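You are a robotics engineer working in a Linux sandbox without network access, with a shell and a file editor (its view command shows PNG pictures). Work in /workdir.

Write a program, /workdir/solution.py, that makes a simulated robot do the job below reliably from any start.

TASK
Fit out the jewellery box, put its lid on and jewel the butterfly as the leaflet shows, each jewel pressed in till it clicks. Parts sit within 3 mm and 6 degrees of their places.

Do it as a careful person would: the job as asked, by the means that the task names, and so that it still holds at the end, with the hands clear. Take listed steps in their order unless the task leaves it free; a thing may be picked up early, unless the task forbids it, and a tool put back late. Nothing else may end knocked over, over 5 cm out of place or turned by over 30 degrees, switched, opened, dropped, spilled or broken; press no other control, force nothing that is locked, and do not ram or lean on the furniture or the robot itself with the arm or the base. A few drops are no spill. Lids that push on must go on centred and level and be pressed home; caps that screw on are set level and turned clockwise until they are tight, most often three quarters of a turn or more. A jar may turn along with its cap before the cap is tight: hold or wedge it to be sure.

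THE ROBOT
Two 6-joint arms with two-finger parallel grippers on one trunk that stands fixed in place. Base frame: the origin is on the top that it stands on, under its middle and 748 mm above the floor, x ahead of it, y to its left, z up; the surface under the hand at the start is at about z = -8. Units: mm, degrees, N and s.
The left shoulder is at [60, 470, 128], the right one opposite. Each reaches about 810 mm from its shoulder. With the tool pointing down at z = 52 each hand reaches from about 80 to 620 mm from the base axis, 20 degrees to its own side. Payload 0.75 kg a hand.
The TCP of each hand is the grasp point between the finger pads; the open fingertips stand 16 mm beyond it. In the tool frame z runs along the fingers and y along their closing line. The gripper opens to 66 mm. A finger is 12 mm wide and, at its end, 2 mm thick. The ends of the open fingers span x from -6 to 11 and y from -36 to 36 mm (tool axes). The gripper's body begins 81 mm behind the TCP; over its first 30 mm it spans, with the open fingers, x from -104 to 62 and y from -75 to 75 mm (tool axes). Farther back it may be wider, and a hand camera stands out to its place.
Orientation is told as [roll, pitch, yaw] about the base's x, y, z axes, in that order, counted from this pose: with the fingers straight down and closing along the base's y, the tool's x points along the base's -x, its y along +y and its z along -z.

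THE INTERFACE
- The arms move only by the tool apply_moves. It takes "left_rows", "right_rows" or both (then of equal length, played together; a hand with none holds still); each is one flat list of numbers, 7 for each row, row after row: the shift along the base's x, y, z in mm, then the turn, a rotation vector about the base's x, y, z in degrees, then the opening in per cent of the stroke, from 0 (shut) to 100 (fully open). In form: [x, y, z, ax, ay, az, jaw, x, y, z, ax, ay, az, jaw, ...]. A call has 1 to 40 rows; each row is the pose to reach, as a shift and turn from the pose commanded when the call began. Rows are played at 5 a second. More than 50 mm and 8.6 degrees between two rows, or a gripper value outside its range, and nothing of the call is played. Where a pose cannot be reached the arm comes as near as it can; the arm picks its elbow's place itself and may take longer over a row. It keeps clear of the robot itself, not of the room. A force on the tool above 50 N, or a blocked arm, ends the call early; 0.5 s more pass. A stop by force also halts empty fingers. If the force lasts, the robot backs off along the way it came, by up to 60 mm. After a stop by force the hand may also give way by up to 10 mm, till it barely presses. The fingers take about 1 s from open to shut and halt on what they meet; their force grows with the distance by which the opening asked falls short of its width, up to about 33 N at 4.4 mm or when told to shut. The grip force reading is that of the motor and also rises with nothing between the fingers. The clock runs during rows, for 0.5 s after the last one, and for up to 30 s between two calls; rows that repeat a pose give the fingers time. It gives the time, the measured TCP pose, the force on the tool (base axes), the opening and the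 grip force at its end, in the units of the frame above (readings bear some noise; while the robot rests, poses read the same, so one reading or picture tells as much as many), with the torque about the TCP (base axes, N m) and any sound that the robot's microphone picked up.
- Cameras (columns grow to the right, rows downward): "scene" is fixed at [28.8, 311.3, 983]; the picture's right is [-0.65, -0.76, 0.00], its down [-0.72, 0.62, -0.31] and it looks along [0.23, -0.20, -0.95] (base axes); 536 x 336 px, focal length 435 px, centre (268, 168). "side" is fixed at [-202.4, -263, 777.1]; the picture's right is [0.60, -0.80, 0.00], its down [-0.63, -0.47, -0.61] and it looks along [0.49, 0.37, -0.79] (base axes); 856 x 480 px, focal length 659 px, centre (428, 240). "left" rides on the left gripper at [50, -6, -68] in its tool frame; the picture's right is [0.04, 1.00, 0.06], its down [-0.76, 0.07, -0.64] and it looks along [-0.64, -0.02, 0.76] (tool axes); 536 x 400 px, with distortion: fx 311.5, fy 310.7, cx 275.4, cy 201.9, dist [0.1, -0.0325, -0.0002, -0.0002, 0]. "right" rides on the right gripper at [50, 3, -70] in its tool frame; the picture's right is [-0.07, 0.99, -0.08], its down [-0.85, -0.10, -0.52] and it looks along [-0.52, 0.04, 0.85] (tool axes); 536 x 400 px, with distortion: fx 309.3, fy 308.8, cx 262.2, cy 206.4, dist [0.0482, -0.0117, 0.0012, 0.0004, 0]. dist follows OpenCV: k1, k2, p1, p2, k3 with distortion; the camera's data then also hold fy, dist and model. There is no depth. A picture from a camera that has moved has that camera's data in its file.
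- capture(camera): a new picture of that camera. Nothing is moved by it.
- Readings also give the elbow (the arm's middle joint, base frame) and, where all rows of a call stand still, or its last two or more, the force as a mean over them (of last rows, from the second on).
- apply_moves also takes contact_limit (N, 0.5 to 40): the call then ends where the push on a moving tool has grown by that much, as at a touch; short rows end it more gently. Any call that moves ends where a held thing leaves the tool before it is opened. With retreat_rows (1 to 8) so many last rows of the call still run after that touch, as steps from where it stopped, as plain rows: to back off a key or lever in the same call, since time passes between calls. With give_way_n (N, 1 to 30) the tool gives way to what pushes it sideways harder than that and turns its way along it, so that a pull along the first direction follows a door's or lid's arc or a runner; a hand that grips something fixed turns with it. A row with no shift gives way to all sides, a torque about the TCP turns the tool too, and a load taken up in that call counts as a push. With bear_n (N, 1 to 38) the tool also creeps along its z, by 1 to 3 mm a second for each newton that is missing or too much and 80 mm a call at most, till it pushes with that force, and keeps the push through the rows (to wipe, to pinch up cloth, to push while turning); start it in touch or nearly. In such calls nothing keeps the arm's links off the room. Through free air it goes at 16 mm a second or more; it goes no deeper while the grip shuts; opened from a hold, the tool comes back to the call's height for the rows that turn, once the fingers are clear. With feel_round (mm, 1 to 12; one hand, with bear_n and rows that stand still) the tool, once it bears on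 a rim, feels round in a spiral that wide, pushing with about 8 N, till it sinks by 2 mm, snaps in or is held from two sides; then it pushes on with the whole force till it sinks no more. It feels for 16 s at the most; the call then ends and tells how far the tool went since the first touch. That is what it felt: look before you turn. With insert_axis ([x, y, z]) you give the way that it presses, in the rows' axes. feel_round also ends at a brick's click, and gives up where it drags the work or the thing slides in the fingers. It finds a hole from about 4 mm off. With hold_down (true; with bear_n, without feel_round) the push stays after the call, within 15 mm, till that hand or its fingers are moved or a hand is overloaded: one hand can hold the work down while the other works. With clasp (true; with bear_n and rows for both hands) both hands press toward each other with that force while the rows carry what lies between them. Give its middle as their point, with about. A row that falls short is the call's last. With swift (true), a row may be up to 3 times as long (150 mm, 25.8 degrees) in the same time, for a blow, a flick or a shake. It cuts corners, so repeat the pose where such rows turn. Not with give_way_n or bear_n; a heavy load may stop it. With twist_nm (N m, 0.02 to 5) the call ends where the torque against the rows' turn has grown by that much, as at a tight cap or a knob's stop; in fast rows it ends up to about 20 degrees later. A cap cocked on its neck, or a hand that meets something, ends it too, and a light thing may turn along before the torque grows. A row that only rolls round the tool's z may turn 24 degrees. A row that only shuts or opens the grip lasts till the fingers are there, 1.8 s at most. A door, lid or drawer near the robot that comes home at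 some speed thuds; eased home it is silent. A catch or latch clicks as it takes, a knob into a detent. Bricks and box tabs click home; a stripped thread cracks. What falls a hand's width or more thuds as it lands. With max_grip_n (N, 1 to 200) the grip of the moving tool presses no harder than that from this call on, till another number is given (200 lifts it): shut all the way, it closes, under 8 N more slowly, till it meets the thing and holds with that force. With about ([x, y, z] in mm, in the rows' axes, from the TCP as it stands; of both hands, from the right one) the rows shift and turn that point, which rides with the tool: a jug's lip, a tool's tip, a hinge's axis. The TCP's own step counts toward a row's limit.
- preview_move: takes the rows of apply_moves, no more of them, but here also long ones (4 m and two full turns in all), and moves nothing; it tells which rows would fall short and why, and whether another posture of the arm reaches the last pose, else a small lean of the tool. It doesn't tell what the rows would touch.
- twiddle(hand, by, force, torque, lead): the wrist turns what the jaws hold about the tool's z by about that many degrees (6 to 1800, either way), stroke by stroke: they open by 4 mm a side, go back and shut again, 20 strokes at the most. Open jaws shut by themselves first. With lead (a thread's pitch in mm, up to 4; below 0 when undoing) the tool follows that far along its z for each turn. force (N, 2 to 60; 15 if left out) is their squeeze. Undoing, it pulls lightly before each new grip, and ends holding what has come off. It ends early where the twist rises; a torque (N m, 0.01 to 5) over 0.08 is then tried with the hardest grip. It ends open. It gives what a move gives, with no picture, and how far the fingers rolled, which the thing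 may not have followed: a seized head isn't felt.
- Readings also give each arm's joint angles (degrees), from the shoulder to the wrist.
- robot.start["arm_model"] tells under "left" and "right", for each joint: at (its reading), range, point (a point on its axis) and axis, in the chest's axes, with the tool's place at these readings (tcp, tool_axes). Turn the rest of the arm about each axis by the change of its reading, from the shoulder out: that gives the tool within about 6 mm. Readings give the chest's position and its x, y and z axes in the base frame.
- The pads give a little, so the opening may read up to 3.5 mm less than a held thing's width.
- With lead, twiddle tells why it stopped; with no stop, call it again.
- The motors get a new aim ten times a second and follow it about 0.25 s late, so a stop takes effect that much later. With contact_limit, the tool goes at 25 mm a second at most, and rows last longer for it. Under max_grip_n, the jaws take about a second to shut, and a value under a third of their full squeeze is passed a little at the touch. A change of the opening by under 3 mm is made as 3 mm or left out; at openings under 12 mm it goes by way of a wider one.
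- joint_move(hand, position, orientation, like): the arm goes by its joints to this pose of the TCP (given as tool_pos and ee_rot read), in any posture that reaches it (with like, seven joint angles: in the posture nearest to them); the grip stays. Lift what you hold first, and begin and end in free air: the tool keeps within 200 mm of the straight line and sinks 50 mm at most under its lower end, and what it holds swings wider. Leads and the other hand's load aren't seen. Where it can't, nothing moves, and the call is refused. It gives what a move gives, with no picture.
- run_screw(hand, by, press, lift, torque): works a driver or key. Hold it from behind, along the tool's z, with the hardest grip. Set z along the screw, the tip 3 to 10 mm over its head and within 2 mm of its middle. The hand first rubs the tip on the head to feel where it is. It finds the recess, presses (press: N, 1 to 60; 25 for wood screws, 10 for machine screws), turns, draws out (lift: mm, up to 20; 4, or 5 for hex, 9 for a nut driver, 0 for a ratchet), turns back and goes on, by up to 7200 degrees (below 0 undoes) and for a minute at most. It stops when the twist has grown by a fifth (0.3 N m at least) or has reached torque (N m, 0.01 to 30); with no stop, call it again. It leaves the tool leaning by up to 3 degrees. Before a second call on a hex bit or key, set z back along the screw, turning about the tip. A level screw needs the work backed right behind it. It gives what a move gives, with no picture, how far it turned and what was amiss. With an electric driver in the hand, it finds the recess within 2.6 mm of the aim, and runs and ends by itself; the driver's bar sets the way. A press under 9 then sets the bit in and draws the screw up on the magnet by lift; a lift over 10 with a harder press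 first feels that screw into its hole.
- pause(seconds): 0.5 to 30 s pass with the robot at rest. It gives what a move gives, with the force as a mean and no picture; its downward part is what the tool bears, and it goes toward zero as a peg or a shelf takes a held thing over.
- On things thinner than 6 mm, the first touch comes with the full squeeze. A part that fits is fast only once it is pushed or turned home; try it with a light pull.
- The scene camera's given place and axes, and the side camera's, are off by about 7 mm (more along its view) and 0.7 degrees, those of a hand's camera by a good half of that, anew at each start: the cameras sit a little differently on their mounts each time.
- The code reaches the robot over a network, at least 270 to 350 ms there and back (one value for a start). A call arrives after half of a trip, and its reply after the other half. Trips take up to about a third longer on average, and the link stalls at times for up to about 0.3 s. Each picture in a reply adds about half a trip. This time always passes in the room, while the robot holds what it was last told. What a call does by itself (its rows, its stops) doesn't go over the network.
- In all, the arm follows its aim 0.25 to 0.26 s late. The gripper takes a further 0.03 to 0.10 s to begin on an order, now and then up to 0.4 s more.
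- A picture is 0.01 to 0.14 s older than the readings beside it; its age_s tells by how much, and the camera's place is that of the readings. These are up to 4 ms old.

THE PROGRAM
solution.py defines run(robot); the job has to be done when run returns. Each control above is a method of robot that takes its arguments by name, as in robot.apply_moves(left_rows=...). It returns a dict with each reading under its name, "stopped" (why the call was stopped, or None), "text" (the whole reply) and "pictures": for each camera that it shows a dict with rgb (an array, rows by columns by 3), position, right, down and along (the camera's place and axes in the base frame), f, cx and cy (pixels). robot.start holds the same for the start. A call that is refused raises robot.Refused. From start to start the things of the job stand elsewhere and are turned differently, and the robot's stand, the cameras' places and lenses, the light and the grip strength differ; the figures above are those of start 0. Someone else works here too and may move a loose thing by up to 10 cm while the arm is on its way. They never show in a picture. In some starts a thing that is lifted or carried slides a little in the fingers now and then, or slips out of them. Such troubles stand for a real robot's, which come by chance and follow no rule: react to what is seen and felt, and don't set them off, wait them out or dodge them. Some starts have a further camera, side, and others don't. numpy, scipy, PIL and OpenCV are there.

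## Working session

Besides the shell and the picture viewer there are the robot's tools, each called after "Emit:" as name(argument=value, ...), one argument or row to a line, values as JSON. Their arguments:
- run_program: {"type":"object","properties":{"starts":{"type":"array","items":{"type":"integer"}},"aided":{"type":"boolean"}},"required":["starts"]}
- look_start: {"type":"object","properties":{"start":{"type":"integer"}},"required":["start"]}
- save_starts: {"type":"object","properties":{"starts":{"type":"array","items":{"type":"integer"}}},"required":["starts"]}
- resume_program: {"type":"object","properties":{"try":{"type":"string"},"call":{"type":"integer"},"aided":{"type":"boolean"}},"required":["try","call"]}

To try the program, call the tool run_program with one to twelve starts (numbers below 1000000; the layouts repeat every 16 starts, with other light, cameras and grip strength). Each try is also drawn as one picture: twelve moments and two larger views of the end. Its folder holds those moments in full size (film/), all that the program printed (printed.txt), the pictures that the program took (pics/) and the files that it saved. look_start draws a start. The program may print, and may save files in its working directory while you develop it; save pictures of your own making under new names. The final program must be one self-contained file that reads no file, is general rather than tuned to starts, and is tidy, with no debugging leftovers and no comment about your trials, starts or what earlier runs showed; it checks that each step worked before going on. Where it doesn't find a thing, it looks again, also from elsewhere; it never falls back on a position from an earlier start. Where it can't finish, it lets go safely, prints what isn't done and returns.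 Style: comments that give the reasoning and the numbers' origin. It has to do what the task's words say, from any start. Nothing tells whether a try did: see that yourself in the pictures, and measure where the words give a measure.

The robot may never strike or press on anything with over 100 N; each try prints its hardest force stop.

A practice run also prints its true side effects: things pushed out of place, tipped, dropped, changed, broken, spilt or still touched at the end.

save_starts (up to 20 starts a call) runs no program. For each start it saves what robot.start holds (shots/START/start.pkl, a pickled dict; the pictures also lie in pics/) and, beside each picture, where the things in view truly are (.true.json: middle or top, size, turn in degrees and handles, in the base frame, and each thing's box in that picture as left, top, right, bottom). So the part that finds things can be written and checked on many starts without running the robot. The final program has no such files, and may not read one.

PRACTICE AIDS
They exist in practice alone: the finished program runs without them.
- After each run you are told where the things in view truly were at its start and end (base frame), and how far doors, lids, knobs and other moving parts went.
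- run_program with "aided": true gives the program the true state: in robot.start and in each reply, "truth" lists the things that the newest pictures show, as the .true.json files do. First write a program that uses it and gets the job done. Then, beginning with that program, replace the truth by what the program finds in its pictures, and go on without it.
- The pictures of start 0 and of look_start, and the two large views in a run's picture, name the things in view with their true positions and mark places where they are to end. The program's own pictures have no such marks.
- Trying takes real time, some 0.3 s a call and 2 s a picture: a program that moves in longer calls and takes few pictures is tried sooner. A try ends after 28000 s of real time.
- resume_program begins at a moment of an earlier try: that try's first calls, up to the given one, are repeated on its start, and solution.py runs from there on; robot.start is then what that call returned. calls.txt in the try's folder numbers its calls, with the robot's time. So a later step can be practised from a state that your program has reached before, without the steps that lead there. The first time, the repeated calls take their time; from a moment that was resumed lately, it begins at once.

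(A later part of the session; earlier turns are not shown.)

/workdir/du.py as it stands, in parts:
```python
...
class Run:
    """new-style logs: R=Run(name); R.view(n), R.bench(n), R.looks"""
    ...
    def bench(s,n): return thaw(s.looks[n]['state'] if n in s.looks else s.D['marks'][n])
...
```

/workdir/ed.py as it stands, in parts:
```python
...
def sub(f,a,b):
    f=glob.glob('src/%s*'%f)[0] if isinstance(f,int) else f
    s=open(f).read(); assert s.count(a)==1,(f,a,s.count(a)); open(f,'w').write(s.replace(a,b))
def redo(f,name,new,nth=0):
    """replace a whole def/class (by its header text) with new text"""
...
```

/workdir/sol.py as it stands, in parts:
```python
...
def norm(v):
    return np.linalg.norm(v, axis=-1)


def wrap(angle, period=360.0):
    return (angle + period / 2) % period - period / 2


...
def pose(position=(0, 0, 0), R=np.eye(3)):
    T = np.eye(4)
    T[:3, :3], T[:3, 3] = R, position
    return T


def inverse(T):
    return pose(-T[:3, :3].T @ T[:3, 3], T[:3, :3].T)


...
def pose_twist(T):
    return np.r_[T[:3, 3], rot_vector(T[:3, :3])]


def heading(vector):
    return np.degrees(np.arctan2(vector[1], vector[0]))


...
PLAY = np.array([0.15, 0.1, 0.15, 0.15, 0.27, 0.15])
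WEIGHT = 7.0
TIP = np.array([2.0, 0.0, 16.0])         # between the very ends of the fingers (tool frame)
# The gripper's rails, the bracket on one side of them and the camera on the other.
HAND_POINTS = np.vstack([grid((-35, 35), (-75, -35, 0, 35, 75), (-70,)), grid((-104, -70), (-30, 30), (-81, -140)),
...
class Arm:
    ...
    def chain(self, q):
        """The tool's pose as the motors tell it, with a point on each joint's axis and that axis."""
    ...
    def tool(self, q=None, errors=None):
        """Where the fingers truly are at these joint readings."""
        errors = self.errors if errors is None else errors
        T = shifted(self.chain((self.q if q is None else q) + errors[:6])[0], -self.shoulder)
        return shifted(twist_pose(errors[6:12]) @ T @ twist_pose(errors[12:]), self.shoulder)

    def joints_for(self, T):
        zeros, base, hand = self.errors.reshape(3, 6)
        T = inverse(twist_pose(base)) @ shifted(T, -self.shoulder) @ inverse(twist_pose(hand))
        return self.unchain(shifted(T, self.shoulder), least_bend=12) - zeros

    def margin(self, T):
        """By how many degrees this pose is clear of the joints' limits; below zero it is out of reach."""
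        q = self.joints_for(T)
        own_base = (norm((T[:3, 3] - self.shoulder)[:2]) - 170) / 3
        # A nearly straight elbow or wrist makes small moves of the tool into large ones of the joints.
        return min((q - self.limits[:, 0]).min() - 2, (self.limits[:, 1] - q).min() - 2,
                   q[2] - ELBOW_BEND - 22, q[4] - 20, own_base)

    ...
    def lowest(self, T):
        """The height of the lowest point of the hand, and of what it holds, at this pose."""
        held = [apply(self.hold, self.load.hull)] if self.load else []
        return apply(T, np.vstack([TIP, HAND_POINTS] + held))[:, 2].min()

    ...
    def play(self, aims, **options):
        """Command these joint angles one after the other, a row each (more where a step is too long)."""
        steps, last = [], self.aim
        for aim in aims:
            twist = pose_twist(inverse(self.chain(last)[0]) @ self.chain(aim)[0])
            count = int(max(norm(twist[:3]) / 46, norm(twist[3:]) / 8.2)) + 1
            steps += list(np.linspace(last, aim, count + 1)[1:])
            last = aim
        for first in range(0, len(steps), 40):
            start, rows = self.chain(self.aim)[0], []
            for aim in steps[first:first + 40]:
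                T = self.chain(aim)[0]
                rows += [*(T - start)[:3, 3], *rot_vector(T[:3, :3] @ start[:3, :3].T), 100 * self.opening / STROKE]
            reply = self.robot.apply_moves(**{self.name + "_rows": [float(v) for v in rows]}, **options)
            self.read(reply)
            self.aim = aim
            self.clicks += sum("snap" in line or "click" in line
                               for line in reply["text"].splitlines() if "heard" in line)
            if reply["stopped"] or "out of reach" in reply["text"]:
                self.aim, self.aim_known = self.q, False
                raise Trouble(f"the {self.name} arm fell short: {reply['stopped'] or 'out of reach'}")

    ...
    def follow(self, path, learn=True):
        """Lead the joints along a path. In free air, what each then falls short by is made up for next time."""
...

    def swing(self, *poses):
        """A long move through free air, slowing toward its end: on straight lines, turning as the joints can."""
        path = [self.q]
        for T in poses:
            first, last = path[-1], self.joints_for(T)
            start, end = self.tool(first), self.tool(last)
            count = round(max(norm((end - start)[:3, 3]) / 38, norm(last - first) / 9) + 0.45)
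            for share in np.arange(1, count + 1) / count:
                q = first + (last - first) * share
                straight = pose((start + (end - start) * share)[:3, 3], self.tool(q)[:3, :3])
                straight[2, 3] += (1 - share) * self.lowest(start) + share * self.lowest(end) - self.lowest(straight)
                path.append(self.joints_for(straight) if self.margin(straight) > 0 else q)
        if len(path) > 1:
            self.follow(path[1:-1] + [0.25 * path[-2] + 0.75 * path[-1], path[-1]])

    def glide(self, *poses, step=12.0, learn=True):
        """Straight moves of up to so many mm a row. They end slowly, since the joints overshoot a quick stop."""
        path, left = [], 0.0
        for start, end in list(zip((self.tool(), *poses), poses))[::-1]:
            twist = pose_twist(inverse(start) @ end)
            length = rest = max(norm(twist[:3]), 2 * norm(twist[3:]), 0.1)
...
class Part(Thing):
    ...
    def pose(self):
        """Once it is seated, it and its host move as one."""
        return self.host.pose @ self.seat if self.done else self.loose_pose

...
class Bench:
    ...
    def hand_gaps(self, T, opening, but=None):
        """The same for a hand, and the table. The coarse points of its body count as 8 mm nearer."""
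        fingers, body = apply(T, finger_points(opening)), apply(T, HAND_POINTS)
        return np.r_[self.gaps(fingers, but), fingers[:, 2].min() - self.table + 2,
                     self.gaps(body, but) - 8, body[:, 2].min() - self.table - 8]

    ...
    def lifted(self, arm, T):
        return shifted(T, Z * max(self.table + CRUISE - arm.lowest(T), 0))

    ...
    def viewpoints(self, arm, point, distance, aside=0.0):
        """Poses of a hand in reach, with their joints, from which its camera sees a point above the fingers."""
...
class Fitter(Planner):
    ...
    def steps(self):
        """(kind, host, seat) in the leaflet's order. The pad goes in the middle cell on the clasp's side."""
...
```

```bash
cd /workdir && cat dev_log.py dev_run.py upto.py build.py mkres.py ed.py du.py traj.py; ls; ls runs | tail -30
```

```text
import pickle, time, traceback, zlib, base64, io, sys
np.set_printoptions(precision=1, suppress=True, linewidth=200)
LOG, MARKS, NOTES = [], {}, []
class Spy:
    def __init__(s, robot):
        s.r = robot; s.start = robot.start; s.Refused = robot.Refused; s.truth = robot.start.get('truth'); s.n = 0; s.t = 0
    def __getattr__(s, k):
        f = getattr(s.r, k)
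        def g(**a):
            r = f(**a); s.n += 1; s.t = r.get('time_s', s.t)
            if k == 'capture': s.pic = r['pictures'][a['camera']]; s.truth = r.get('truth')
            else:
                LOG.append(dict(kind=k, n=s.n, args=a, tag=tags(), r={x: y for x, y in r.items() if x not in ('pictures', 'truth')}))
                for x in r['text'].split('\n'):
                    if 'heard' in x: note(x)
                if r['stopped']: note('STOPPED', r['stopped'], tags())
            return r
        return g
def tags():
    f = sys._getframe(2); tag = []
    while f and len(tag) < 7:
        if f.f_code.co_name not in ('wrapped', 'play', 'follow'): tag.append(f.f_code.co_name)
        f = f.f_back
    return tag
def note(*a):
    NOTES.append('%d %.0fs ' % (SPY.n, SPY.t) + ' '.join('%.2f' % x if isinstance(x, float) else str(x) for x in a))
_look = Arm.look
def look(self):
    v = _look(self)
    p = dict(self.robot.pic); p['rgb'] = cv2.imencode('.png', np.asarray(p['rgb']))[1]
    v.n = self.robot.n
    LOG.append(dict(kind='look', n=self.robot.n, h=self.name, pic=p, truth=self.robot.truth, q=v.q, gap=v.gap, pose=v.pose, tag=tags(), state=freeze(BENCH)))
    return v
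Arm.look = look
class Freezer(pickle.Pickler):
    def persistent_id(s, o):
        if isinstance(o, Spy): return 'SPY'
        if isinstance(o, View): return 'NOTHING'
        if isinstance(o, type) and globals().get(o.__name__) is o and o.__module__ == Arm.__module__: return o.__name__
class Thawer(pickle.Unpickler):
    def persistent_load(s, k): return globals().get(k)
def freeze(b):
    f = io.BytesIO(); s, b.sightings = b.sightings, []; Freezer(f).dump(b); b.sightings = s; return f.getvalue()
def mark(b, label=''):
    MARKS[b.robot.n] = freeze(b); note('MARK', label)
def dump(b):
    mark(b, 'end'); pickle.dump(dict(log=LOG, marks=MARKS), open('log.pkl', 'wb')); open('notes.txt', 'w').write('\n'.join(NOTES) + '\n')
def begin(robot):
    global SPY, BENCH
    SPY = Spy(robot)
    if 'RESUME' in globals():
        SPY.n = RESUME[0]; BENCH = Thawer(io.BytesIO(zlib.decompress(base64.b64decode(RESUME[1])))).load()
    else: BENCH = Fitter(SPY)
    return BENCH
def tru(part):
    T = [t for t in SPY.truth or [] if t['name'].endswith(part.name)]
    if not T or part.pose is None: return ''
    t = min(T, key=lambda t: norm(t['centre'] - part.pose[:3, 3]))
    return 'TRUE %s %s y%d t%d' % (t['name'][:9], np.array(t['centre'], int), t['yaw'], t['tilt'])
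def where(p): return 'None' if p.pose is None else '%s y%.0f t%.0f' % (p.pose[:3, 3], heading(p.pose[:3, 0]), tilt(p.pose))
def watch(cls, name, after, before=lambda *a, **k: None):
    f = getattr(cls, name)
    def wrapped(*a, **k):
        m = before(*a, **k); r = f(*a, **k); note(name, *after(r, m, *a, **k)); return r
    setattr(cls, name, wrapped)
_best_fit = best_fit
def best_fit(fits, least):
    global LAST
    f = _best_fit(fits, least); g = f or max(fits, key=lambda f: f.share, default=None)
    LAST = g and '%.2f/%d %s' % (g.share, g.found, g.values[:6]); return f
_trouble = Trouble.__init__
def trouble_init(s, *a): note('TROUBLE', *a); _trouble(s, *a)
Trouble.__init__ = trouble_init
watch(Thing, 'track', lambda r, m, t, v, d: (t.name, d, r or 'FAILED', LAST))
watch(Stock, 'find_clasp', lambda r, m, b: (np.array([b.box.clasp_votes(v) * 10 for t, v, _ in b.sightings if t is b.box]),))
watch(Part, 'in_box', lambda r, m, *a: (LAST,))
watch(Arm, 'lower', lambda r, m, a, T, *_: ('from', m, 'to', (apply(a.tool(), TIP) - apply(T, TIP)) @ rot_z(heading(T[:3, 0])), 'push', a.push), lambda a, T, *_: (apply(a.tool(), TIP) - apply(T, TIP)) @ rot_z(heading(T[:3, 0])))
watch(Stock, 'inspect', lambda r, m, b, p, a: (a.name, r or 'FAILED', [k[:9] for k in p.kinds], where(p), tru(p), 'off %s' % p.off_seat() if p.host and norm(p.off_seat()[:3]) < 30 else ''))
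watch(Stock, 'locate', lambda r, m, b, t, a: (t.name, where(t), tru(t)))
watch(Stock, 'take_stock', lambda r, m, b, *a, **k: ('; '.join('%s %s' % (t.name, 'LOST' if t.lost else where(t)) for t in (b.board, *b.dividers) if not getattr(t, 'done', 0)), ' '.join('%s%d' % (j.pose[:2, 3].astype(int), len(j.kinds)) for j in b.jewels if not j.done)))
watch(Planner, 'plan', lambda r, m, b, p: (r[0].name, 'lean', r[1].lean, 'at', apply(r[1].pose, TIP), 'cost', r[2].cost, 'open', r[2].opening, 'direct' if r[3] else 'VIA TABLE', '%.1fs' % (time.process_time() - m)), lambda *a: time.process_time())
watch(Fitter, 'check_hold', lambda r, m, b, a, v: ('gap', a.gap, LAST, 'slid', (a.hold - inverse(a.grasp.pose))[:3, 3], pose_twist(a.hold @ a.grasp.pose)[3:], tru(a.load)))
watch(Fitter, 'press', lambda r, m, b, a, p: ('push', LOG[-2]['r'][a.name + '_wrist_force'][2], 'off', apply(inverse(p.host.pose @ p.seat), (a.tool() @ a.hold)[:3, 3]), 'clicks', a.clicks))
def run(robot):
    b = begin(robot); t0 = time.time()
    try:
        if b.box.pose is None:
            b.calibrate(); b.find_clasp(); note('table', b.table, b.left.errors, b.right.errors, where(b.box), tru(b.box)); mark(b, 'calibrated')
        if b.board.lost: b.take_stock(); mark(b, 'stock')
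        for k, (kind, host, seat) in enumerate(b.steps()[:globals().get('UPTO', 99)]):
            if k < len(b.box.guests) + len(b.lid.guests): continue
            note('=====', k, kind)
            if kind == 'lid': b.box.lost = True
            if not b.fit(kind, host, seat): print('FAILED', kind); break
            if kind == 'lid': b.take_stock()
            mark(b, kind)
        b.park()
    except Exception: traceback.print_exc(file=sys.stdout)
    print('done', len(b.box.guests) + len(b.lid.guests), 'calls', SPY.n, 'cpu %.0f' % time.process_time())
    dump(b)
UPTO = 5
import glob,sys
src='\n'.join(open(f).read().rstrip('\n')+'\n' for f in sorted(glob.glob('src/*.py')))
open('sol.py','w').write(src)
extra=''.join('\n\n'+open(f).read() for f in sys.argv[1:])
open('solution.py','w').write(src+extra)
# mkres.py run call -> res.py holding the state at that mark or look
import sys,pickle,zlib,base64
D=pickle.load(open(f'runs/{sys.argv[1]}/log.pkl','rb')); n=int(sys.argv[2])
st=D['marks'].get(n) or [l for l in D['log'] if l['n']==n][0]['state']
open('res.py','w').write('RESUME = %d, %r\n'%(n,base64.b64encode(zlib.compress(st))))
import glob
def sub(f,a,b):
    f=glob.glob('src/%s*'%f)[0] if isinstance(f,int) else f
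    s=open(f).read(); assert s.count(a)==1,(f,a,s.count(a)); open(f,'w').write(s.replace(a,b))
def redo(f,name,new,nth=0):
    """replace a whole def/class (by its header text) with new text"""
    f=glob.glob('src/%s*'%f)[0] if isinstance(f,int) else f
    L=open(f).read().split('\n'); i=[k for k,l in enumerate(L) if l.strip().startswith(('def %s('%name,'class %s('%name,'class %s:'%name))][nth]
    ind=len(L[i])-len(L[i].lstrip()); j=i+1
    while j<len(L) and (not L[j].strip() or len(L[j])-len(L[j].lstrip())>ind): j+=1
    if new:
        while not L[j-1].strip(): j-=1
    open(f,'w').write('\n'.join(L[:i]+(new.strip('\n').split('\n') if new else [])+L[j:]))
import pickle,cv2,numpy as np
np.set_printoptions(precision=2,suppress=True,linewidth=200)
def load(r): return pickle.load(open(f'runs/{r}/log.pkl','rb'))
def sheet(ims,cols,out='v/a.png',scale=1,labels=None):
    o=[]
    for i,im in enumerate(ims):
        im=np.ascontiguousarray(np.clip(im,0,255).astype(np.uint8))
        if im.ndim==2: im=np.dstack([im]*3)
        if scale!=1: im=cv2.resize(im,None,fx=scale,fy=scale,interpolation=cv2.INTER_CUBIC if scale>1 else cv2.INTER_AREA)
        im=im.copy(); cv2.putText(im,str(labels[i] if labels is not None else i),(3,14),0,0.45,(255,0,0),1); o.append(im)
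    H=max(i.shape[0] for i in o); W=max(i.shape[1] for i in o)
    o=[np.pad(i,((0,H-i.shape[0]),(0,W-i.shape[1]),(0,0))) for i in o]
    while len(o)%cols: o.append(o[0]*0)
    cv2.imwrite(out,np.vstack([np.hstack(o[i:i+cols]) for i in range(0,len(o),cols)])[...,::-1])
class FR:
    def __init__(s,st): s.start=st
def replay(run,start=None):
    """bench + views of a run (final errors)"""
    import sol
    D=load(run); s=int(run.split('start')[1].split('_')[0]) if start is None else start
    b=sol.Bench(FR(pickle.load(open(f'shots/{s%16}/start.pkl','rb')))); st=D['state']; b.table=st['table']
    for a in b.arms: vars(a).update(st['arms'][a.name])
    for a in b.arms:
        if len(a.errors)==15: a.errors=np.insert(a.errors,9,[0,0,0])
    for t,p in zip(b.things,st['poses']): t.pose=p
    V={}
    for l in D['log']:
        if l['kind']!='look': continue
        p=dict(l['pic']); p['rgb']=cv2.imdecode(p['rgb'],1); v=sol.View(p); v.arm=getattr(b,l['h']); v.q=l['q']; v.gap=l['gap']; v.arm.register(v); v.n=l['n']; v.tag=l['tag']; v.truth=l['truth']; V[v.n]=v
    return b,V,D
def draw(v,items,s=1,r=10):
    from sol import apply,inverse
    im=cv2.resize(v.rgb,None,fx=s,fy=s,interpolation=cv2.INTER_CUBIC)
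    for T,edges in items:
        P=edges(apply(inverse(T),v.pose[:3,3]))[0] if callable(edges) else edges
        for u in v.project(apply(T,P)): cv2.circle(im,tuple(np.round(((np.clip(u,-999,999)+.5)*s-.5)*16).astype(int)),r,(255,255,0),-1,cv2.LINE_AA,4)
    return im
def crop(im,v,p,w,s=1):
    u=v.project(np.asarray(p,float)); return cv2.getRectSubPix(np.float32(im),(int(w*s),int(w*s)),tuple(map(float,(u+.5)*s-.5)))
def world(b,D,V=None):
    """truth frame -> my frame, from box and lid; and the truth list"""
    from sol import heading,wrap,pose,rot_z
    tr=[l for l in D['log'] if l['kind']=='scene'][0]; g=lambda s:[t for t in tr['truth'] if s in t['name']]
    box=g('box')[0]; a=[wrap(heading(b.box.pose[:3,0])-box['yaw'],180)]
    if g('lid'):
        lid=g('lid')[0]; a+=[wrap(heading(b.lid.pose[:3,0])-lid['yaw'])]+[heading(b.lid.pose[:3,3]-b.box.pose[:3,3])-heading(np.subtract(lid['centre'],box['centre']))]*2
    a=np.mean(a); return pose(b.box.pose[:3,3]-rot_z(a)@(*box['centre'][:2],box['foot_top_z'][0]),rot_z(a)),tr['truth'],tr['n']
S16=(17,18,19,20,21,22,25,26,29,30)
import io
def thaw(st):
    import sol
    class U(pickle.Unpickler):
        def persistent_load(s,k): return getattr(sol,k,None)
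    return U(io.BytesIO(st)).load()
class Run:
    """new-style logs: R=Run(name); R.view(n), R.bench(n), R.looks"""
    def __init__(s,r):
        s.D=load(r); s.looks={l['n']:l for l in s.D['log'] if l['kind']=='look'}; s.calls={l['n']:l for l in s.D['log']}
    def bench(s,n): return thaw(s.looks[n]['state'] if n in s.looks else s.D['marks'][n])
    def view(s,n,b=None):
        import sol
        l=s.looks[n]; b=b or s.bench(n); p=dict(l['pic']); p['rgb']=cv2.imdecode(p['rgb'],1); v=sol.View(p); v.arm=getattr(b,l['h']); v.q=l['q']; v.gap=l['gap']; v.arm.register(v); v.n=n; v.tag=l['tag']; v.truth=l['truth']; return v
    def between(s,a,b): return [n for n in s.looks if a<=n<=b]
    def show(s,ns,cols=3,scale=1,over=True):
        ims=[]
        for n in ns:
            b=s.bench(n); v=s.view(n); ims.append(draw(v,[(t.pose,t.edges) for t in (b.box,*b.parts()) if over and t.pose is not None and not(b.lid.done and t in (b.box,b.pad,*b.dividers))],r=6))
        sheet(ims,min(cols,len(ims)),scale=scale,labels=['%d %s'%(n,' '.join(s.looks[n]['tag'][:4])) for n in ns])
from du import *; from sol import *; import sys
np.set_printoptions(precision=1)
R=Run(sys.argv[1]); a,z=map(int,sys.argv[2:4]); b=None
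for n in range(a,z+1):
    l=R.calls[n]
    if l['kind']=='look':
        b=R.bench(n); arm=b.working; p=arm.load or getattr(b,'pad'); t=[t for t in l['truth'] or [] if p.name in t['name'] or 'box' in t['name']]
        print(n,'look',[(x['centre'],x['yaw'],x['tilt']) for x in t][:2]); continue
    if b is None: continue
    arm.read(l['r']); T=arm.tool()
    if arm.load:
        p.pose=T@arm.hold; S=p.host.pose@p.seat; S=min(p.alike(S),key=lambda S:norm(pose_twist(inverse(S)@p.pose)[3:])); o=pose_twist(inverse(S)@p.pose); F=np.array(l['r'][arm.name+'_wrist_force'])@S[:3,:3]
    else: o=apply(T,TIP); F=np.array(l['r'][arm.name+'_wrist_force'])
    print(n,l['tag'][0][:3],l['tag'][1][:4],o,'F',F,'rows',len(l['args'].get(arm.name+'_rows',[]))//7)
an1.py
an2.py
base0.py
box0.py
build.py
cal0.py
cal1.py
cal2.py
cal3.py
cal4.py
dev_log.py
dev_run.py
du.py
e1.py
e2.py
e3.py
ed.py
fing0.py
fr0.py
fr1.py
kin0.py
lid0.py
lidtex.npy
mkres.py
mont.py
mounts.pkl
pics
recal.py
res.py
runs
shots
sol.py
solution.py
src
src_ctx3
src_ctx4
start0
t1.py
t10.py
t11.py
t12.py
t13.py
t14.py
t15.py
t2.py
t20.py
t21.py
t22.py
t23.py
t24.py
t3.py
t4.py
t5.py
t6.py
t7.py
t8.py
t9.py
t_scan.py
traj.py
truth.py
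upto.py
v
wing0.py
x1.py
x2.py
x3.py
x4.py
x5.py
x6.py
x_cal.py
x_help.py
013_start4
014_start4
015_start4
016_start17
016_start18
016_start19
016_start20
016_start21
016_start22
016_start25
016_start26
016_start29
016_start30
017_start32
017_start35
017_start36
017_start39
017_start40
017_start43
018_start32
018_start33
018_start35
018_start36
018_start37
018_start40
018_start43
018_start44
018_start45
018_start47
019_start47
```

```bash
cd /workdir && cp -r src src_ctx5 && cat > e4.py <<'EOF'
from ed import *
sub(20,'''        steps, last = [], self.aim
        for aim in aims:
            twist = pose_twist(inverse(self.chain(last)[0]) @ self.chain(aim)[0])
            count = int(max(norm(twist[:3]) / 46, norm(twist[3:]) / 8.2)) + 1
            steps += list(np.linspace(last, aim, count + 1)[1:])
            last = aim
        for first in range(0, len(steps), 40):
''','''        steps, ahead = [self.aim], list(aims)[::-1]
        while ahead:
            twist = pose_twist(inverse(self.chain(steps[-1])[0]) @ self.chain(ahead[-1])[0])
            if norm(twist[:3]) > 48 or norm(twist[3:]) > 8.3:
                ahead.append((steps[-1] + ahead[-1]) / 2)
            else:
                steps.append(ahead.pop())
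        for first in range(1, len(steps), 40):
''')
redo(20,'swing','''
    def swing(self, *poses):
        """A long move through free air that slows toward its end, and goes straight where the joints allow it."""
        path = [self.q]
        for end in poses:
            first, last = path[-1], self.joints_for(end)
            start, end = self.tool(first), self.tool(last)
            count = round(max(norm((end - start)[:3, 3]) / 38, norm(last - first) / 9) + 0.45)
            for share in np.arange(1, count) / count:
                curved = self.tool(first + (last - first) * share)
                curved[2, 3] += (1 - share) * self.lowest(start) + share * self.lowest(end) - self.lowest(curved)
                x, y, _ = (start + (end - start) * share)[:3, 3] - self.shoulder
                x = max(x, np.sqrt(max((NEAREST + 20) ** 2 - y * y, 0)))        # round the front of its own base
                straight = pose((*self.shoulder[:2] + (x, y), curved[2, 3]), curved[:3, :3])
                usable = [self.joints_for(T) for T in (straight, curved) if self.margin(T) > 0]
                path.append(usable[0] if usable else first + (last - first) * share)
            path += [last] * (count > 0)
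        if len(path) > 1:
            self.follow(path[1:-1] + [0.25 * path[-2] + 0.75 * path[-1], path[-1]])
''')
sub(20,"own_base = (norm((T[:3, 3] - self.shoulder)[:2]) - 170) / 3","own_base = (norm((T[:3, 3] - self.shoulder)[:2]) - NEAREST) / 3")
sub(20,"WEIGHT = 7.0\n","WEIGHT = 7.0\nNEAREST = 170.0                          # any nearer to its own shoulder, the hand would meet the arm's base\n")
EOF
python3 e4.py && python3 build.py && cat > t25.py <<'EOF'
from du import *; from sol import *
R=Run('018_start36'); n=max(R.looks); b=R.bench(n); print(b.left.limits, b.right.limits)
import itertools
rng=np.random.default_rng(0)
worst=[]
for arm in b.arms:
    P=[]
    for p in [(280,150),(200,400),(340,570),(200,-150),(340,-300),(200,0)]:
        o=[T for T,q in b.viewpoints(arm,np.array([*p,0.]),300) if b.hand_gaps(T,66).min()>20]
        P+=[o[k] for k in rng.choice(len(o),min(len(o),12),replace=False)] if o else []
    for _ in range(150):
        A,B=[P[k] for k in rng.choice(len(P),2,replace=False)]
        arm.q=arm.joints_for(A); got=[]
        arm.follow=lambda path,learn=True: got.extend(path)
        arm.swing(b.lifted(arm,A),b.lifted(arm,B),B)
        Q=np.array([arm.q]+got); fine=np.vstack([np.linspace(a,c,4) for a,c in zip(Q[:-1],Q[1:])])
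        Ts=[arm.tool(q) for q in fine]
        worst.append((np.abs(np.diff(Q,axis=0)).max(), min(arm.lowest(T) for T in Ts)-min(arm.lowest(A),arm.lowest(B),b.table+105), min(b.hand_gaps(T,66).min() for T in Ts[::2]), len(Q)))
W=np.array(worst); print(np.percentile(W,[0,1,5,50,95,99,100],axis=0))
EOF
export OMP_NUM_THREADS=1; time python3 t25.py
```

```text
[[-175.  175.]
 [-104.   70.]
 [   2.  178.]
 [-175.  175.]
 [-105.  126.]
 [-175.  175.]] [[-175.  175.]
 [-104.   70.]
 [   2.  178.]
 [-175.  175.]
 [-105.  126.]
 [-175.  175.]]
[[  3.5   27.91 -71.83   5.  ]
 [  5.2   27.91 -23.58   6.  ]
 [  6.03  28.29  20.98   8.  ]
 [  8.57  54.33  86.43  19.  ]
 [258.21  89.01 159.12  34.  ]
 [312.73  99.76 185.83  39.  ]
 [328.18 105.28 193.46  42.  ]]
real	0m6.864s
user	0m6.386s
sys	0m0.152s
```

```bash
cd /workdir && cat > e4.py <<'EOF'
from ed import *
redo(20,'swing','''
    def swing(self, *poses):
        """A long move through free air that slows toward its end, and goes straight where the joints allow it."""
        path = [self.q]
        for end in poses:
            first, last = path[-1], self.joints_for(end)
            start, end = self.tool(first), self.tool(last)
            count = round(max(norm((end - start)[:3, 3]) / 38, norm(last - first) / 9) + 0.45)
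            for share in np.arange(1, count) / count:
                x, y, _ = (start + (end - start) * share)[:3, 3] - self.shoulder
                x = max(x, np.sqrt(max((NEAREST + 20) ** 2 - y * y, 0)))        # round the front of its own base
                q = first + (last - first) * share
                q[0] += self.side * wrap(heading((x, y)) - heading(self.tool(q)[:3, 3] - self.shoulder))
                T = pose(self.shoulder + (x, y, 0), self.tool(q)[:3, :3])
                T[2, 3] += (1 - share) * self.lowest(start) + share * self.lowest(end) - self.lowest(T)
                path.append(self.joints_for(T) if self.margin(T) > 0 and norm(self.joints_for(T) - q) < 150 else q)
            path += [last] * (count > 0)
        if len(path) > 1:
            self.follow(path[1:-1] + [0.25 * path[-2] + 0.75 * path[-1], path[-1]])
''')
EOF
python3 e4.py && python3 build.py && cat >> t25.py <<'EOF'
EOF
sed -i 's/^        worst.append(\(.*\))$/        worst.append(\1)\n        if worst[-1][2]<10 or worst[-1][0]>30: k=np.argmin([b.hand_gaps(T,66).min() for T in Ts]); print(arm.name,np.array(worst[-1]),A[:3,3],B[:3,3],Ts[k][:3,3],b.hand_gaps(Ts[k],66).argmin(),len(b.hand_gaps(Ts[k],66)))/; s/np.array(\[\*p,0.\]),300)/np.array([*p,0.]),rng.choice([160,220,300]))/' t25.py
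export OMP_NUM_THREADS=1; time python3 t25.py
```

```text
[[-175.  175.]
 [-104.   70.]
 [   2.  178.]
 [-175.  175.]
 [-105.  126.]
 [-175.  175.]] [[-175.  175.]
 [-104.   70.]
 [   2.  178.]
 [-175.  175.]
 [-105.  126.]
 [-175.  175.]]
left [41.21  0.   42.92 26.  ] [218.92  11.5   76.99] [337.01 590.12  77.49] [218.85  11.1  102.15] 3 6
left [109.42  -0.    65.95  28.  ] [277.03 317.5  141.8 ] [345.31 557.07  78.88] [345.31 557.07  78.88] 4 10
left [109.96   0.    51.41  26.  ] [326.15 534.61  70.52] [191.96  20.63  76.99] [191.85  20.19  95.83] 3 6
left [47.5  -0.   58.88 28.  ] [390.67 169.15 188.57] [324.64 538.71  72.13] [324.64 538.71  72.13] 4 8
left [97.05 -0.   58.88 32.  ] [239.36 -61.58 100.73] [324.64 538.71  72.13] [324.64 538.71  72.13] 4 8
left [93.54  0.   89.13 27.  ] [314.82 106.76 212.35] [246.51 470.3  111.39] [246.51 470.3  111.39] 2 6
left [104.11  -0.    57.12  32.  ] [324.64 538.71  72.13] [211.66 -71.22 114.76] [324.64 538.71  72.13] 4 8
left [111.25  -0.    55.51  35.  ] [223.72 -29.69  70.52] [326.15 534.61  70.52] [223.72 -29.69  70.52] 2 6
left [109.4   -0.    55.51  43.  ] [223.72 -29.69  70.52] [246.51 470.3  111.39] [223.72 -29.69  70.52] 2 6
left [107.24  -0.    56.25  41.  ] [345.31 557.07  78.88] [200.5   16.6   78.37] [200.55  16.16  95.13] 3 6
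left [40.89  0.   78.58 27.  ] [ 232.33 -148.06  135.88] [286.82 450.09  97.29] [286.82 450.09  97.29] 2 6
left [40.03  0.   63.39 28.  ] [225.39 -86.94 122.03] [337.01 590.12  77.49] [337.01 590.12  77.49] 4 10
left [98.37 -0.   58.88 32.  ] [224.35 -63.83 107.22] [324.64 538.71  72.13] [324.64 538.71  72.13] 4 8
left [103.79  -0.    32.35  41.  ] [191.46 -11.06  78.88] [345.31 557.07  78.88] [191.41 -11.41 102.28] 3 6
left [111.49   0.    69.16  27.  ] [332.89 549.03  76.99] [224.35 -63.83 107.22] [332.89 549.03  76.99] 4 10
left [102.97  -0.    50.59  33.  ] [218.92  29.78  71.92] [324.64 538.71  72.13] [218.91  29.64 100.29] 3 6
left [31.6   0.   51.44 25.  ] [191.96  20.63  76.99] [275.55 408.43 117.2 ] [191.87  20.24 102.15] 3 6
left [52.49  0.   61.88 20.  ] [337.01 590.12  77.49] [330.   302.39 149.83] [337.01 590.12  77.49] 4 10
left [97.67 -0.   64.5  32.  ] [345.31 557.07  78.88] [146.85 249.32 143.46] [345.31 557.07  78.88] 4 10
left [91.43  0.   70.72 28.  ] [225.39 -86.94 122.03] [332.89 549.03  76.99] [332.89 549.03  76.99] 4 10
left [34.96  0.   89.   39.  ] [246.51 470.3  111.39] [231.73 397.44 136.01] [246.51 470.3  111.39] 2 6
left [37.59  0.   59.84 24.  ] [288.3  434.53 102.59] [223.92 -17.28  74.48] [223.92 -17.28  74.48] 2 6
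left [38.93  0.   70.4  27.  ] [337.28 571.    80.06] [225.39 -86.94 122.03] [337.28 571.    80.06] 4 10
left [103.47  -0.    57.35  43.  ] [345.31 557.07  78.88] [223.72 -29.69  70.52] [223.72 -29.69  70.52] 2 6
left [53.12  0.   48.33 28.  ] [348.04 568.61  79.7 ] [191.96  54.36  58.29] [191.96  54.36  58.29] 2 6
left [107.73   0.    55.51  30.  ] [326.15 534.61  70.52] [ 207.07 -127.66  137.71] [326.15 534.61  70.52] 4 10
left [45.48  0.   61.5  26.  ] [211.66 -71.22 114.76] [361.89 585.37  75.52] [361.89 585.37  75.52] 4 10
left [59.7   0.   59.91 27.  ] [361.89 585.37  75.52] [277.03 317.5  141.8 ] [361.89 585.37  75.52] 4 10
left [41.26  0.   59.32 30.  ] [321.   559.36  77.1 ] [314.82 106.76 212.35] [321.   559.36  77.1 ] 4 8
left [111.77  -0.    63.83  33.  ] [214.78 -48.45  94.77] [246.51 470.3  111.39] [350.29 348.55 114.71] 5 16
left [48.82  2.8  94.91 23.  ] [275.55 408.43 117.2 ] [ 207.07 -127.66  137.71] [280.19 405.16 115.74] 2 6
left [ 8.85  0.    1.7  34.  ] [191.46 -11.06  78.88] [211.05 106.76 203.84] [196.31  18.07 136.23] 3 6
left [110.28   0.    32.21  41.  ] [246.51 470.3  111.39] [191.46 -11.06  78.88] [192.42  -2.42 114.06] 3 6
left [100.56  -0.    50.59  35.  ] [218.92  29.78  71.92] [321.   559.36  77.1 ] [218.91  29.64 100.29] 3 6
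right [ 7.21 60.13 -3.37 13.  ] [  99.31 -225.55  172.93] [231.53  50.92 183.26] [ 139.05 -141.72  176.45] 3 6
right [ 7.41 60.13  5.33 22.  ] [275.74   5.52 199.96] [  99.31 -225.55  172.93] [ 163.9  -140.79  182.83] 3 6
[[  4.94  -0.    -3.37   5.  ]
 [  5.09  -0.    15.67   7.  ]
 [  5.64  -0.    25.88  10.  ]
 [  8.35   0.    58.02  19.  ]
 [ 97.7   78.16 114.27  35.  ]
 [110.29  95.19 133.09  42.01]
 [111.77  98.04 169.95  45.  ]]
real	0m7.509s
user	0m7.268s
sys	0m0.069s
```

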